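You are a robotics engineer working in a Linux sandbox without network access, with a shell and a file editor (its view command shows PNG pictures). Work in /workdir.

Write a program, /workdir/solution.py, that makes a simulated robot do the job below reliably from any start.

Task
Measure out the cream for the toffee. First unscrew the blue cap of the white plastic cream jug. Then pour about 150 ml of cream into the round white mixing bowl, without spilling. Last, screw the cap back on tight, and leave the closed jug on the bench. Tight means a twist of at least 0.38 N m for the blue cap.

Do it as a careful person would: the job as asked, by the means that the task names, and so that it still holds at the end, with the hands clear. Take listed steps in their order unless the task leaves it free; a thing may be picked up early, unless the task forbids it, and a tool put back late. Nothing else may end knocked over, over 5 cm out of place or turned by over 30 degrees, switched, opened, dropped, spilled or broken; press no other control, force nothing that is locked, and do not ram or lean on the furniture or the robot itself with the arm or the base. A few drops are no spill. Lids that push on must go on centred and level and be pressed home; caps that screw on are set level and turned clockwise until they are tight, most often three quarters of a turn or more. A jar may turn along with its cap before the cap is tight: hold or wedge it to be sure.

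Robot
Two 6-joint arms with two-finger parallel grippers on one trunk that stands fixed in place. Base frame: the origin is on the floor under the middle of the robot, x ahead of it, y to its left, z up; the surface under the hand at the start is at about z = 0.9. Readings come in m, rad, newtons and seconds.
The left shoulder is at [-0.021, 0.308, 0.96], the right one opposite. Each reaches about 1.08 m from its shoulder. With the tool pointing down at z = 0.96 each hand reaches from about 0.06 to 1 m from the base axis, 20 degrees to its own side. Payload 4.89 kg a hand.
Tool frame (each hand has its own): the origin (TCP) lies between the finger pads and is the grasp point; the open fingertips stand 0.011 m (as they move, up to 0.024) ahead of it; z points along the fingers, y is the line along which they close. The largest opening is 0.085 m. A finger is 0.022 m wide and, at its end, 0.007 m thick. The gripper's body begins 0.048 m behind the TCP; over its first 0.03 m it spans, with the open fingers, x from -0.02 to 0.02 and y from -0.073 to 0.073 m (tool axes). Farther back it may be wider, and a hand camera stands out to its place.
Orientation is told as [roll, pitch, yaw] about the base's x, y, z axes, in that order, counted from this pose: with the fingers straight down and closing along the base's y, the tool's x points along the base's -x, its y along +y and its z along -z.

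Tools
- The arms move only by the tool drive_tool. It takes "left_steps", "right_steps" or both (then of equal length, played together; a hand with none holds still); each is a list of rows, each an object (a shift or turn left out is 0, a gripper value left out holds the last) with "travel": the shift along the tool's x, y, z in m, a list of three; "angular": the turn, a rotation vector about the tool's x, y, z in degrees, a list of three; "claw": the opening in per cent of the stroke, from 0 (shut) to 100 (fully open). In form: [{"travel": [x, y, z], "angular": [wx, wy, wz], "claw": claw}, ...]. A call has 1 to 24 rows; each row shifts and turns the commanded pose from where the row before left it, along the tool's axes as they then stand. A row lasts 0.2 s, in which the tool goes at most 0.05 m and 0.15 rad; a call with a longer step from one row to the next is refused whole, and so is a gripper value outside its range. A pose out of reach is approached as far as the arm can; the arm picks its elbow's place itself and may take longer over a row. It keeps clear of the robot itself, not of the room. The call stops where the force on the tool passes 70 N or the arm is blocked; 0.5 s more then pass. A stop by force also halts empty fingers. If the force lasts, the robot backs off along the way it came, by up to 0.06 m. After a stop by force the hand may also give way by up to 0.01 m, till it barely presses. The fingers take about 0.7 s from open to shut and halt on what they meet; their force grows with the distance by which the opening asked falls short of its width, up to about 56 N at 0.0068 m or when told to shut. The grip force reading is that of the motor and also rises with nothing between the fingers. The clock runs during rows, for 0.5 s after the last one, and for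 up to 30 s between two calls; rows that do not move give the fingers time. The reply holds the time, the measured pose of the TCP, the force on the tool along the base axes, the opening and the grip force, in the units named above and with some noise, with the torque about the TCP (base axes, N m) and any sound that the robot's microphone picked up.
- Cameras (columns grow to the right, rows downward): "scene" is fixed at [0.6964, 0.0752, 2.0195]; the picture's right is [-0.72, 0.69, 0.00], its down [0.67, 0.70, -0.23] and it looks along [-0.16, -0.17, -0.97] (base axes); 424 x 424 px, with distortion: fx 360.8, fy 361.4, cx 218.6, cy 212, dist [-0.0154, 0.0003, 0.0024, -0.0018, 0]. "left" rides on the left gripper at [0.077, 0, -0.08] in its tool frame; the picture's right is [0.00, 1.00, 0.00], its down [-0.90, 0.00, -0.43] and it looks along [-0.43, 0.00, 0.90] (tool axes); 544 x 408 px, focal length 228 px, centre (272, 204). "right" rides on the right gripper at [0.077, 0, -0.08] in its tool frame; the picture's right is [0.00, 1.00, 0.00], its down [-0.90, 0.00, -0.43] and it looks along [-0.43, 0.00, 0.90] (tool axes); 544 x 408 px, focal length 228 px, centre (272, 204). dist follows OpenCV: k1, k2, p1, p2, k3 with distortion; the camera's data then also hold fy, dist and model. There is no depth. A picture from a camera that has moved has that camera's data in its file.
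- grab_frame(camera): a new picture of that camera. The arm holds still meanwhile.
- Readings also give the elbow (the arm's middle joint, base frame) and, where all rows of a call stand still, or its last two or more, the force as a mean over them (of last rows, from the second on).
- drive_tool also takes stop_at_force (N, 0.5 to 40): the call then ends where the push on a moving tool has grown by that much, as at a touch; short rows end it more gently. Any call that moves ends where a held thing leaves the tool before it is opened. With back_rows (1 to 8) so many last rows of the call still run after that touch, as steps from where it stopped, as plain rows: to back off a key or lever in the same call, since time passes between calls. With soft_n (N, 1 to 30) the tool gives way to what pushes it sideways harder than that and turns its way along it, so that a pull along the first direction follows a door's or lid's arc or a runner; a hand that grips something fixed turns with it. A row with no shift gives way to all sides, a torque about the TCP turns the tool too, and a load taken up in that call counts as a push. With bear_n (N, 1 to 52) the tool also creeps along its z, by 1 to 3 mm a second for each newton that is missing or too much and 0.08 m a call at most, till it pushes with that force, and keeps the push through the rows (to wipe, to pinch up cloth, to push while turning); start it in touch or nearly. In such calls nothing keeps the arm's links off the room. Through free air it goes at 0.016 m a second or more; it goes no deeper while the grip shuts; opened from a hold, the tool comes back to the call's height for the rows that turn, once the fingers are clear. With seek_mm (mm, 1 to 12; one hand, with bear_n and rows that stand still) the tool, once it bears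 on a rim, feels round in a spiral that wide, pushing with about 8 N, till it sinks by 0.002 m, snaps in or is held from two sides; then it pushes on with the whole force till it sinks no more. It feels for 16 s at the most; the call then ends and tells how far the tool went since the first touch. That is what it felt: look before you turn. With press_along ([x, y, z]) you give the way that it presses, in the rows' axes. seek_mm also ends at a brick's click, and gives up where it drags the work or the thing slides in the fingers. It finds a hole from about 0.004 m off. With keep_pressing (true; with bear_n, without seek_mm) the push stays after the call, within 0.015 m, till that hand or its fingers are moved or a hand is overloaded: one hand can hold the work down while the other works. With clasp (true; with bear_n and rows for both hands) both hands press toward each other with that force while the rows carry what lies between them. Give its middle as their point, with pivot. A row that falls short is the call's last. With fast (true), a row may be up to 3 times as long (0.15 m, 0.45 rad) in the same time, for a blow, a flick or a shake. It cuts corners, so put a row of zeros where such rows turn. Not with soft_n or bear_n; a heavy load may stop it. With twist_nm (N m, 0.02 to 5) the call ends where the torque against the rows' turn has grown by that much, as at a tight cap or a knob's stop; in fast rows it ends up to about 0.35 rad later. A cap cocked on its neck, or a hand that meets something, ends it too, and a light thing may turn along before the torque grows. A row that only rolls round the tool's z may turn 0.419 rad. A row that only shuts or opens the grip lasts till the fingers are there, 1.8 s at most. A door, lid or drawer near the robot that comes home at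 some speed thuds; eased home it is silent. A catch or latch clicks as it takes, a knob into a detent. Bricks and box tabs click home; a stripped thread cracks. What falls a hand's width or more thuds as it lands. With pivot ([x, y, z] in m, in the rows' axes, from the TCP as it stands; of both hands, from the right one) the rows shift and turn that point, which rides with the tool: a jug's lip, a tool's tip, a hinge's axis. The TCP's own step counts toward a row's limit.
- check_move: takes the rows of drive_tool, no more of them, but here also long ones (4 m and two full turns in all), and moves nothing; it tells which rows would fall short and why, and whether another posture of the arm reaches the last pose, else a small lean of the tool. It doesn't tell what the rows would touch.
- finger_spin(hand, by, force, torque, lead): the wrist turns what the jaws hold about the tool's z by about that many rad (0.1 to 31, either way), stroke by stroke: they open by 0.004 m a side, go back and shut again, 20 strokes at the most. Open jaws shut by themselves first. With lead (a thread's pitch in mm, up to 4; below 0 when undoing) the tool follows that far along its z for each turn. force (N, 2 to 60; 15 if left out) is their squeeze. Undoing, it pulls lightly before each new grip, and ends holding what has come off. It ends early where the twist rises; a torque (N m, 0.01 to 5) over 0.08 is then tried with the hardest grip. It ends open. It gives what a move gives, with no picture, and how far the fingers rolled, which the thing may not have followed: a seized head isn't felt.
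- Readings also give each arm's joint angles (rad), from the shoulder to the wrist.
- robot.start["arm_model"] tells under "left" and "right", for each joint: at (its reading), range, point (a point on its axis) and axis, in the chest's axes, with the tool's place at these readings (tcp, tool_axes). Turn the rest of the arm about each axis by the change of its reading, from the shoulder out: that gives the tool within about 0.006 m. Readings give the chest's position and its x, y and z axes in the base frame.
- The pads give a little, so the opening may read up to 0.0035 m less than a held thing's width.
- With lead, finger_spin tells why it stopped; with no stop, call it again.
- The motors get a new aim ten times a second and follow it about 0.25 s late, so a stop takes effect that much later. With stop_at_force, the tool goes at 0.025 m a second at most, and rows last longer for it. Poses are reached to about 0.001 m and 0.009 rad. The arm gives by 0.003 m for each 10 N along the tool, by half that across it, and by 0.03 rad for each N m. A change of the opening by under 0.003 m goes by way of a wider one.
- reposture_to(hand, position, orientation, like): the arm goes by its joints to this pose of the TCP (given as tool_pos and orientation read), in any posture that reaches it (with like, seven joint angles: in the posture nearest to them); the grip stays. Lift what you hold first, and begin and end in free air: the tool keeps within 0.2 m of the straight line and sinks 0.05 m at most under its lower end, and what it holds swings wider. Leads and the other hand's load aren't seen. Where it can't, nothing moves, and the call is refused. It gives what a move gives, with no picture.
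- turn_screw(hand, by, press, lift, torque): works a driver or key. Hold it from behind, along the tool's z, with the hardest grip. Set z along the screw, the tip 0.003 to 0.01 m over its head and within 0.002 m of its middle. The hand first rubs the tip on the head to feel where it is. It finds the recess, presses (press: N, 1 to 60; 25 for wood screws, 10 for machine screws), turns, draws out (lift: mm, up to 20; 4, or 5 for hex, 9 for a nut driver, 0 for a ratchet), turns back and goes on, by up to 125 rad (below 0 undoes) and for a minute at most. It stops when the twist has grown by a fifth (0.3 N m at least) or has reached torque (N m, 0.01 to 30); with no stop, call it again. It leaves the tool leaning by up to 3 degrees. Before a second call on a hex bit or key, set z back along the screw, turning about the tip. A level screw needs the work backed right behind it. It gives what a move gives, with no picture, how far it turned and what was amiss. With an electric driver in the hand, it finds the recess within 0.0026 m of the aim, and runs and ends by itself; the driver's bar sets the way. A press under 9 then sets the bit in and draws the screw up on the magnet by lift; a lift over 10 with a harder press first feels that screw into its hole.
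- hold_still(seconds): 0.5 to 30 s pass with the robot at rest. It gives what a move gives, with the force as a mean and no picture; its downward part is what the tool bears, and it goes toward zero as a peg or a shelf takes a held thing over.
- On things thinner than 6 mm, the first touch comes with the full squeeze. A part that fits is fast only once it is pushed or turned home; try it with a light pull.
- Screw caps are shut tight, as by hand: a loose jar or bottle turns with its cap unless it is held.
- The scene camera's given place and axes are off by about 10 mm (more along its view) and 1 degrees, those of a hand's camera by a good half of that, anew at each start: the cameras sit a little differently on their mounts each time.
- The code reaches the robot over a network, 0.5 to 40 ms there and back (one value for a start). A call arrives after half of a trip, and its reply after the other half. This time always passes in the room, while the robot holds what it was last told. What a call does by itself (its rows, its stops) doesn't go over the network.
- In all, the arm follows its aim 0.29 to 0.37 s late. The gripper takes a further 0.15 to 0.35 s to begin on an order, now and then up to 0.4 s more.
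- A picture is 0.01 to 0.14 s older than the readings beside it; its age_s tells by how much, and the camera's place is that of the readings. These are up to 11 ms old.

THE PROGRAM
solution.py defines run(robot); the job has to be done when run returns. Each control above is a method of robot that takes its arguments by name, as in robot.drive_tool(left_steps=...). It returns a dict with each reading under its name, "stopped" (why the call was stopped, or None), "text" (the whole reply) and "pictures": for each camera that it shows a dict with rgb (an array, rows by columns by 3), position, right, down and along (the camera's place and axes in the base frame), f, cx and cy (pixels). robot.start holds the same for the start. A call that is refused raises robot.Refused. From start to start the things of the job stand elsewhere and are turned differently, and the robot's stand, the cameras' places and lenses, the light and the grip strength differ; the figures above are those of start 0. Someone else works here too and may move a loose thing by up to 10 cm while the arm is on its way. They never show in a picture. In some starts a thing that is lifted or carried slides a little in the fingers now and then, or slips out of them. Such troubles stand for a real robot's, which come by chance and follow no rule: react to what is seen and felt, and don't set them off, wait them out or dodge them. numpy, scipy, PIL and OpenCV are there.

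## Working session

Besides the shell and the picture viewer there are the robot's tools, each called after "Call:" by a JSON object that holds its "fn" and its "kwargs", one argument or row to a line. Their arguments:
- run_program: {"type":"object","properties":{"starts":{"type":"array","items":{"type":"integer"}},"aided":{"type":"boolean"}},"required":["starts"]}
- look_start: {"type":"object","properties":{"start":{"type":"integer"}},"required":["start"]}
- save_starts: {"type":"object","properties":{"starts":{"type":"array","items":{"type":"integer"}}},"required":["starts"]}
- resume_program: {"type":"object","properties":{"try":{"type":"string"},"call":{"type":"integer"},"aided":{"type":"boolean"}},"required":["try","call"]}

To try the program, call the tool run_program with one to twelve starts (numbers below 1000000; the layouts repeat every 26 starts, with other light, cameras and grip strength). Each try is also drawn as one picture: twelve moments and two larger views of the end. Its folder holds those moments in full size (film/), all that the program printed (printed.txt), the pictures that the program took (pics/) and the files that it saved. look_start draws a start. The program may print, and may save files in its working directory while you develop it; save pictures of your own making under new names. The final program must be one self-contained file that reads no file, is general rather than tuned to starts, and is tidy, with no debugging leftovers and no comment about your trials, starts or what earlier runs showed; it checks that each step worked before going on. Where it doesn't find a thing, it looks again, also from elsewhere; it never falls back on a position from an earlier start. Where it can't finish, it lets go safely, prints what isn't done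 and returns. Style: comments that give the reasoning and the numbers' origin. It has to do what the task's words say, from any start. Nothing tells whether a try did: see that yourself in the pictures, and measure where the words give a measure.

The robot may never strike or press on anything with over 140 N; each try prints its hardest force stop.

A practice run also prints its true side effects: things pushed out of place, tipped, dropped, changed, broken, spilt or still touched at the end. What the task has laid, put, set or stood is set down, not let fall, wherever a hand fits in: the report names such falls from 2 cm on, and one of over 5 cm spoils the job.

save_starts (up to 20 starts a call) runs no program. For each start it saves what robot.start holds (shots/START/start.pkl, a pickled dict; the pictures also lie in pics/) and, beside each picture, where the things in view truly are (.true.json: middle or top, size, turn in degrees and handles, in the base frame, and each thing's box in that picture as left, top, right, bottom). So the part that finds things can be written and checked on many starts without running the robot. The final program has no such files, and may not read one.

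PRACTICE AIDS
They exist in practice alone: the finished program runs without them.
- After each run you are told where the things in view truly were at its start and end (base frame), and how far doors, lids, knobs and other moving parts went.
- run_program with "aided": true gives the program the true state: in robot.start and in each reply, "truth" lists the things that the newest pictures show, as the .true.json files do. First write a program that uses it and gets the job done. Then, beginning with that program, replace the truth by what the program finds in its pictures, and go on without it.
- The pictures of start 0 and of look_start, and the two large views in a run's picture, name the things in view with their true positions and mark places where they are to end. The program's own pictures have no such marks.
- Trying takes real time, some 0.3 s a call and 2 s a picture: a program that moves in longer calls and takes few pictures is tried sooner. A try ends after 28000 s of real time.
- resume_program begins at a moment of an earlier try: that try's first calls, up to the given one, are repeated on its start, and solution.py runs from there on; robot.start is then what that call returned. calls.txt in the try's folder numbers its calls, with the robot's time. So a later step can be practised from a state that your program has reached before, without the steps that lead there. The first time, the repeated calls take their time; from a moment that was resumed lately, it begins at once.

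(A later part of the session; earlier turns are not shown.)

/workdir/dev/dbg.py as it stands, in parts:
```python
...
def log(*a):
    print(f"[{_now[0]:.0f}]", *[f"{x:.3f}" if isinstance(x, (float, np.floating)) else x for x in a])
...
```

View /workdir/dev/m.png

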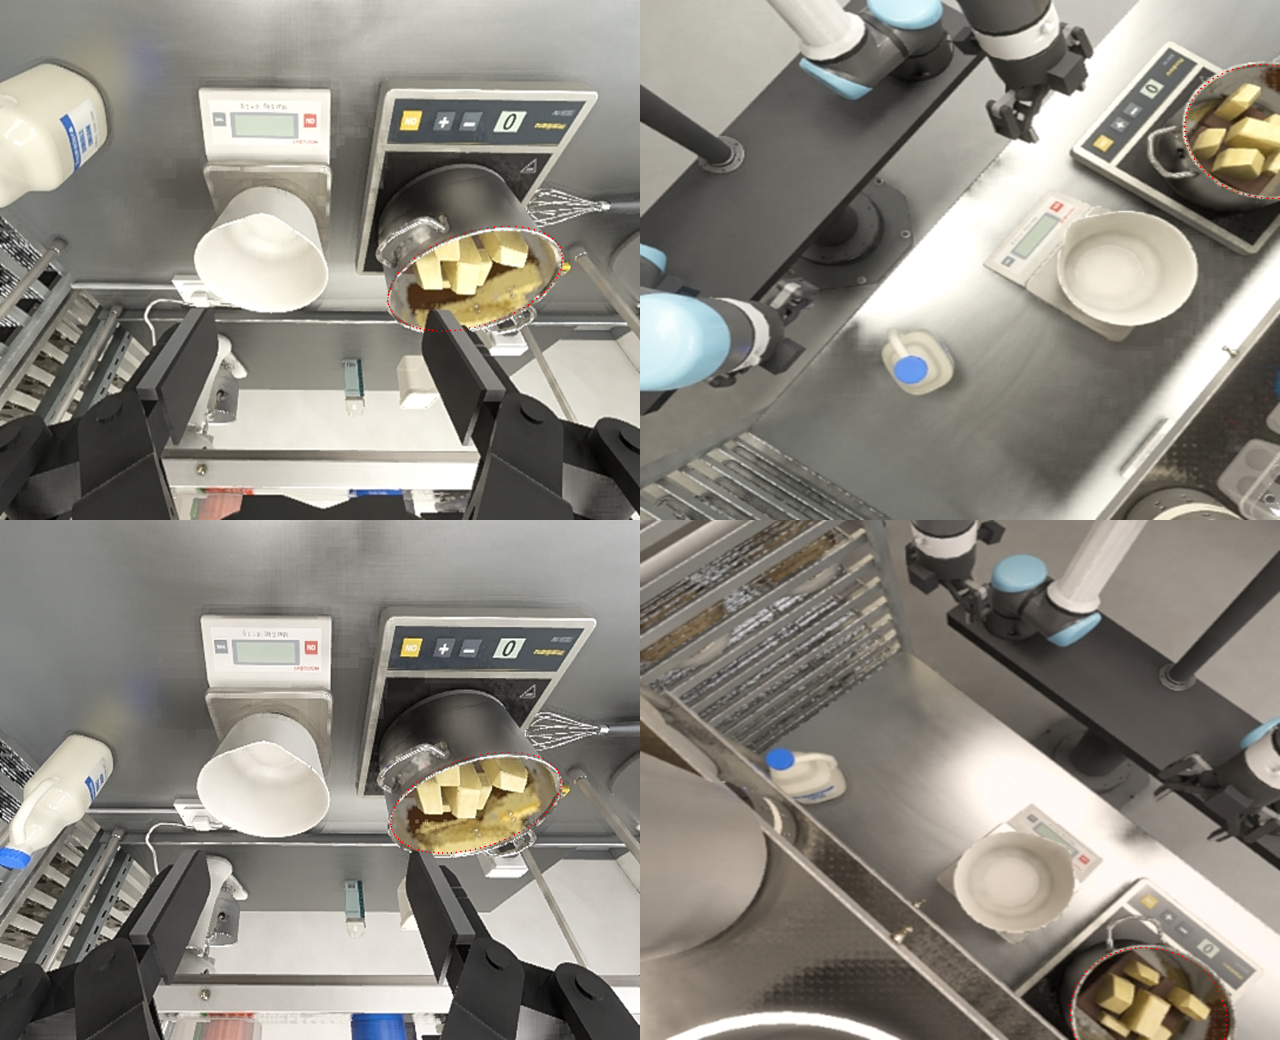

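```bash
cd /workdir; cat > dev/t_pour.py <<'E'
import numpy as np
K=0.00981
class Sim:
    def __init__(s,r,kind):
        s.r=r; s.t=0; s.m=0; s.a=0; s.slope=r.uniform(45,60); s.on=r.normal(5.5,1.5) if kind!='wide' else r.uniform(-3,13)
        s.p=1 if kind!='pow' else r.uniform(1,2); s.tau=r.uniform(7,12) if kind!='wide' else r.uniform(4,16); s.slide=r.uniform(10,60) if kind=='slide' else 1e9
    def run(s,T):
        ms=[]
        for _ in range(int(round(T/0.1))):
            if s.t>s.slide: s.on+=s.r.choice([-1,1])*s.r.uniform(1,4); s.slide=1e9
            e=max(0,(s.a-s.on)*s.slope-s.m); s.m+=0.1*55*(e/55)**s.p/s.tau; s.t+=0.1; ms.append(s.m)
        return np.mean(ms)
    def tip(s,d): s.run(0.4); s.a+=d+s.r.normal(0,0.08); s.run(0.5)
    def load(s,T): m=s.run(T); s.run(0.5); return 10.3-K*m+s.r.normal()*0.12/T**.5
def lin(S,W=20,W2=15):
    full=S.load(W); S.t=0; poured=0; S.a=-12; tipped=14
    for _ in range(4):
        if poured>142: break
        tipped-=3 if poured==0 else 0.7; S.tip(tipped)
        times,am=[S.t-t for t in (9,6,3,0)],[poured]*4
        while tipped<40:
            am.append((full-S.load(2))/K); times.append(S.t-1.5)
            flow,poured=np.polyfit(np.array(times[-6:])-S.t,am[-6:],1)
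            if poured+flow>150: break
            if poured+9*flow<160 and flow<5:
                st=1.0 if poured<15 else 0.4; S.tip(st); tipped+=st
        S.tip(-tipped); poured=(full-S.load(W2))/K
def pf(S,W=15,W2=10,extra=12,cap=70,jump=0.01):
    r=np.random.default_rng(0); N=4000
    full=S.load(W)+0.12/W**.5*r.normal(size=N); S.t=0; S.a=-1
    P=np.stack([full,np.zeros(N),53*r.uniform(-14,3,N),r.uniform(5,14,N)]); last=[S.t]
    def weigh(T):
        w=S.load(T); dt=S.t-last[0]; last[0]=S.t
        P[2]+=r.normal(size=N)*np.where(r.random(N)<jump,150,3); P[3]*=np.exp(0.03*r.normal(size=N))
        out=lambda t:np.maximum(P[2],0)*(1-np.exp(-t/P[3]))
        mis=(P[0]-K*(P[1]+out(dt-T/2-0.5))-w)/(0.12/T**.5); o=out(dt); P[1]+=o; P[2]-=o
        l=np.exp(-0.5*(mis**2-(mis**2).min())); P[:]=P[:,r.choice(N,N,p=l/l.sum())]; P[1]+=0.3*r.normal(size=N)
    def tip(d): S.tip(d); P[2]+=53*d*(1+0.1*r.normal(size=N))
    for _ in range(3):
        for _ in range(80):
            weigh(2); m=P[1].mean(); flow=(np.maximum(P[2],0)/P[3]).mean()
            if m+1.7*flow>150: break
            d=(min(cap,150-m+extra)-np.percentile(P[2],70))/53
            if d>0.15 or d<-0.7: tip(min(d,1.2))
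        tip(-4); weigh(W2)
        if P[1].mean()>142: break
        tip(3)
for name,f in (('lin',lin),('pf',pf),('pf nojump',lambda S:pf(S,jump=0.002)),('pf x5',lambda S:pf(S,extra=22))):
    for kind in ('nom','wide','pow','slide'):
        r=np.random.default_rng(1); o=[]
        for i in range(200):
            S=Sim(r,kind); f(S); o.append((S.m,S.t))
        o=np.array(o); print(name,kind,'mean %.1f sd %.1f'%(o[:,0].mean(),o[:,0].std()),np.percentile(o[:,0],[0,2,98,100]).round(),'t %.0f'%o[:,1].mean())
E
python3 dev/t_pour.py
```

```text
lin nom mean 157.8 sd 11.8 [131. 139. 183. 193.] t 85
lin wide mean 166.0 sd 25.0 [133. 142. 243. 278.] t 82
lin pow mean 158.3 sd 11.6 [134. 138. 184. 190.] t 84
lin slide mean 164.4 sd 19.5 [136. 140. 219. 248.] t 82
pf nom mean 150.9 sd 5.8 [133. 140. 163. 166.] t 67
pf wide mean 160.6 sd 22.2 [139. 141. 236. 242.] t 68
pf pow mean 150.6 sd 5.4 [135. 140. 163. 166.] t 69
pf slide mean 159.1 sd 16.2 [132. 141. 208. 220.] t 69
pf nojump nom mean 151.1 sd 5.8 [133. 140. 162. 168.] t 68
pf nojump wide mean 159.7 sd 21.3 [136. 140. 229. 275.] t 70
pf nojump pow mean 149.8 sd 6.1 [137. 139. 163. 180.] t 70
pf nojump slide mean 161.5 sd 18.3 [137. 140. 210. 232.] t 68
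pf x5 nom mean 151.9 sd 6.0 [139. 140. 164. 170.] t 64
pf x5 wide mean 160.9 sd 21.4 [136. 140. 226. 255.] t 65
pf x5 pow mean 150.5 sd 6.3 [138. 140. 164. 166.] t 64
pf x5 slide mean 160.6 sd 17.1 [139. 141. 215. 224.] t 67
```

```bash
cd /workdir; python3 - <<'E'
s=open('dev/t_pour.py').read()
s=s[:s.index("def lin")]+'''
def pf(S,W=20,W2=15,extra=8,cap=50,jump=0.01,step=0.8,T=2,q=75,aim=147,a0=-3,ok=145):
    r=np.random.default_rng(0); N=6000
    full=S.load(W)+0.12/W**.5*r.normal(size=N); S.t=0; S.a=a0
    P=np.stack([full,np.zeros(N),53*r.uniform(-18,3,N),np.exp(r.uniform(np.log(4),np.log(16),N))]); last=[S.t]
    def weigh(T):
        w=S.load(T); dt=S.t-last[0]; last[0]=S.t
        P[2]+=r.normal(size=N)*np.where(r.random(N)<jump,150,3); P[3]*=np.exp(0.03*r.normal(size=N))
        out=lambda t:np.maximum(P[2],0)*(1-np.exp(-t/P[3]))
        mis=(P[0]-K*(P[1]+out(dt-T/2-0.5))-w)/(0.12/T**.5); o=out(dt); P[1]+=o; P[2]-=o
        l=np.exp(-0.5*(mis**2-(mis**2).min())); P[:]=P[:,np.searchsorted(np.cumsum(l/l.sum()),(np.arange(N)+0.5)/N)]
    def tip(d): S.tip(d); P[2]+=53*d+8*r.normal(size=N)
    for k in range(3):
        for _ in range(80):
            weigh(T); m=P[1].mean(); flow=(np.maximum(P[2],0)/P[3]).mean()
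            if m+(0.5+T*0.6)*flow>(aim if k==0 else 150): break
            d=(min(cap,150-m+extra)-np.percentile(P[2],q))/53
            if d>0.15 or d<-0.5: tip(min(d,step))
        tip(-4); weigh(W2)
        if P[1].mean()>ok: break
        tip(min(3.5,-np.percentile(P[2],q)/53))
for kw in ({},dict(T=1),dict(T=1,cap=40,step=0.6),dict(W=30,W2=25),dict(aim=140),dict(aim=135,W2=12,extra=12)):
    print(kw)
    for kind in ('nom','wide','pow','slide'):
        r=np.random.default_rng(1); o=[]
        for i in range(150):
            S=Sim(r,kind); pf(S,**kw); o.append((S.m,S.t))
        o=np.array(o); print('  ',kind,'mean %.1f sd %.1f'%(o[:,0].mean(),o[:,0].std()),np.percentile(o[:,0],[0,2,98,100]).round(),'t %.0f'%o[:,1].mean())
'''
open('dev/t_pour.py','w').write(s)
E
python3 dev/t_pour.py
```

```text
{}
   nom mean 150.9 sd 4.5 [142. 143. 162. 164.] t 109
   wide mean 158.7 sd 21.8 [138. 141. 237. 245.] t 109
   pow mean 149.8 sd 5.0 [139. 141. 162. 165.] t 107
   slide mean 152.9 sd 8.1 [138. 140. 173. 206.] t 107
{'T': 1}
   nom mean 150.9 sd 4.7 [138. 142. 160. 164.] t 92
   wide mean 160.8 sd 25.2 [139. 143. 239. 282.] t 95
   pow mean 150.3 sd 5.5 [139. 141. 164. 168.] t 93
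   slide mean 155.7 sd 11.9 [141. 142. 197. 203.] t 91
{'T': 1, 'cap': 40, 'step': 0.6}
   nom mean 150.7 sd 5.0 [138. 143. 162. 167.] t 112
   wide mean 158.7 sd 20.0 [140. 142. 215. 277.] t 113
   pow mean 149.9 sd 4.7 [141. 142. 160. 163.] t 111
   slide mean 152.8 sd 9.5 [140. 142. 182. 204.] t 109
{'W': 30, 'W2': 25}
   nom mean 150.5 sd 4.8 [141. 142. 160. 166.] t 120
   wide mean 158.8 sd 23.9 [139. 142. 234. 297.] t 121
   pow mean 149.8 sd 4.8 [140. 141. 163. 168.] t 121
   slide mean 152.0 sd 8.9 [143. 143. 178. 221.] t 120
{'aim': 140}
   nom mean 151.2 sd 4.8 [139. 142. 161. 165.] t 121
   wide mean 162.2 sd 26.2 [141. 141. 238. 256.] t 118
   pow mean 151.3 sd 5.2 [139. 141. 162. 168.] t 122
   slide mean 151.3 sd 6.5 [134. 142. 168. 184.] t 117
{'aim': 135, 'W2': 12, 'extra': 12}
   nom mean 151.6 sd 5.0 [140. 142. 162. 163.] t 114
   wide mean 163.2 sd 22.7 [143. 144. 232. 245.] t 113
   pow mean 151.6 sd 5.6 [137. 143. 164. 166.] t 115
   slide mean 154.5 sd 10.8 [140. 142. 173. 254.] t 112
```

```bash
cd /workdir; python3 - <<'E'
s=open('dev/t_pour.py').read()
s=s.replace("s.m=0; s.a=0;","s.m=0; s.a=-50;")
s=s.replace("({},dict(T=1),dict(T=1,cap=40,step=0.6),dict(W=30,W2=25),dict(aim=140),dict(aim=135,W2=12,extra=12))","(dict(aim=149,ok=144,step=1,cap=60,a0=-1),dict(aim=149,ok=143,step=1,cap=60,a0=-1,T=1.5,extra=12,W2=12),dict(aim=149,ok=143,step=1.2,cap=80,a0=-1,T=1.5,extra=12,W2=12),dict(aim=149,ok=143,step=1,cap=60,a0=-1,T=1.5,extra=12,W2=12,jump=0.003))")
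open('dev/t_pour.py','w').write(s)
E
python3 dev/t_pour.py
```

```text
{'aim': 149, 'ok': 144, 'step': 1, 'cap': 60, 'a0': -1}
   nom mean 150.4 sd 5.2 [138. 140. 161. 162.] t 83
   wide mean 151.4 sd 5.5 [138. 142. 165. 167.] t 82
   pow mean 150.3 sd 4.6 [137. 142. 160. 169.] t 84
   slide mean 158.4 sd 14.8 [139. 141. 196. 234.] t 85
{'aim': 149, 'ok': 143, 'step': 1, 'cap': 60, 'a0': -1, 'T': 1.5, 'extra': 12, 'W2': 12}
   nom mean 151.1 sd 5.6 [136. 139. 162. 167.] t 72
   wide mean 151.1 sd 5.3 [136. 141. 161. 165.] t 73
   pow mean 150.0 sd 6.2 [135. 138. 163. 172.] t 72
   slide mean 158.5 sd 14.9 [138. 141. 201. 222.] t 74
{'aim': 149, 'ok': 143, 'step': 1.2, 'cap': 80, 'a0': -1, 'T': 1.5, 'extra': 12, 'W2': 12}
   nom mean 151.2 sd 6.3 [135. 138. 163. 175.] t 65
   wide mean 152.9 sd 6.1 [138. 141. 163. 173.] t 65
   pow mean 151.4 sd 5.9 [137. 139. 165. 166.] t 65
   slide mean 158.1 sd 15.4 [137. 141. 197. 234.] t 65
{'aim': 149, 'ok': 143, 'step': 1, 'cap': 60, 'a0': -1, 'T': 1.5, 'extra': 12, 'W2': 12, 'jump': 0.003}
   nom mean 151.1 sd 5.7 [138. 140. 163. 167.] t 72
   wide mean 151.4 sd 6.1 [134. 139. 163. 166.] t 71
   pow mean 150.8 sd 5.7 [139. 141. 162. 168.] t 72
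   slide mean 161.9 sd 18.1 [138. 142. 214. 224.] t 75
```

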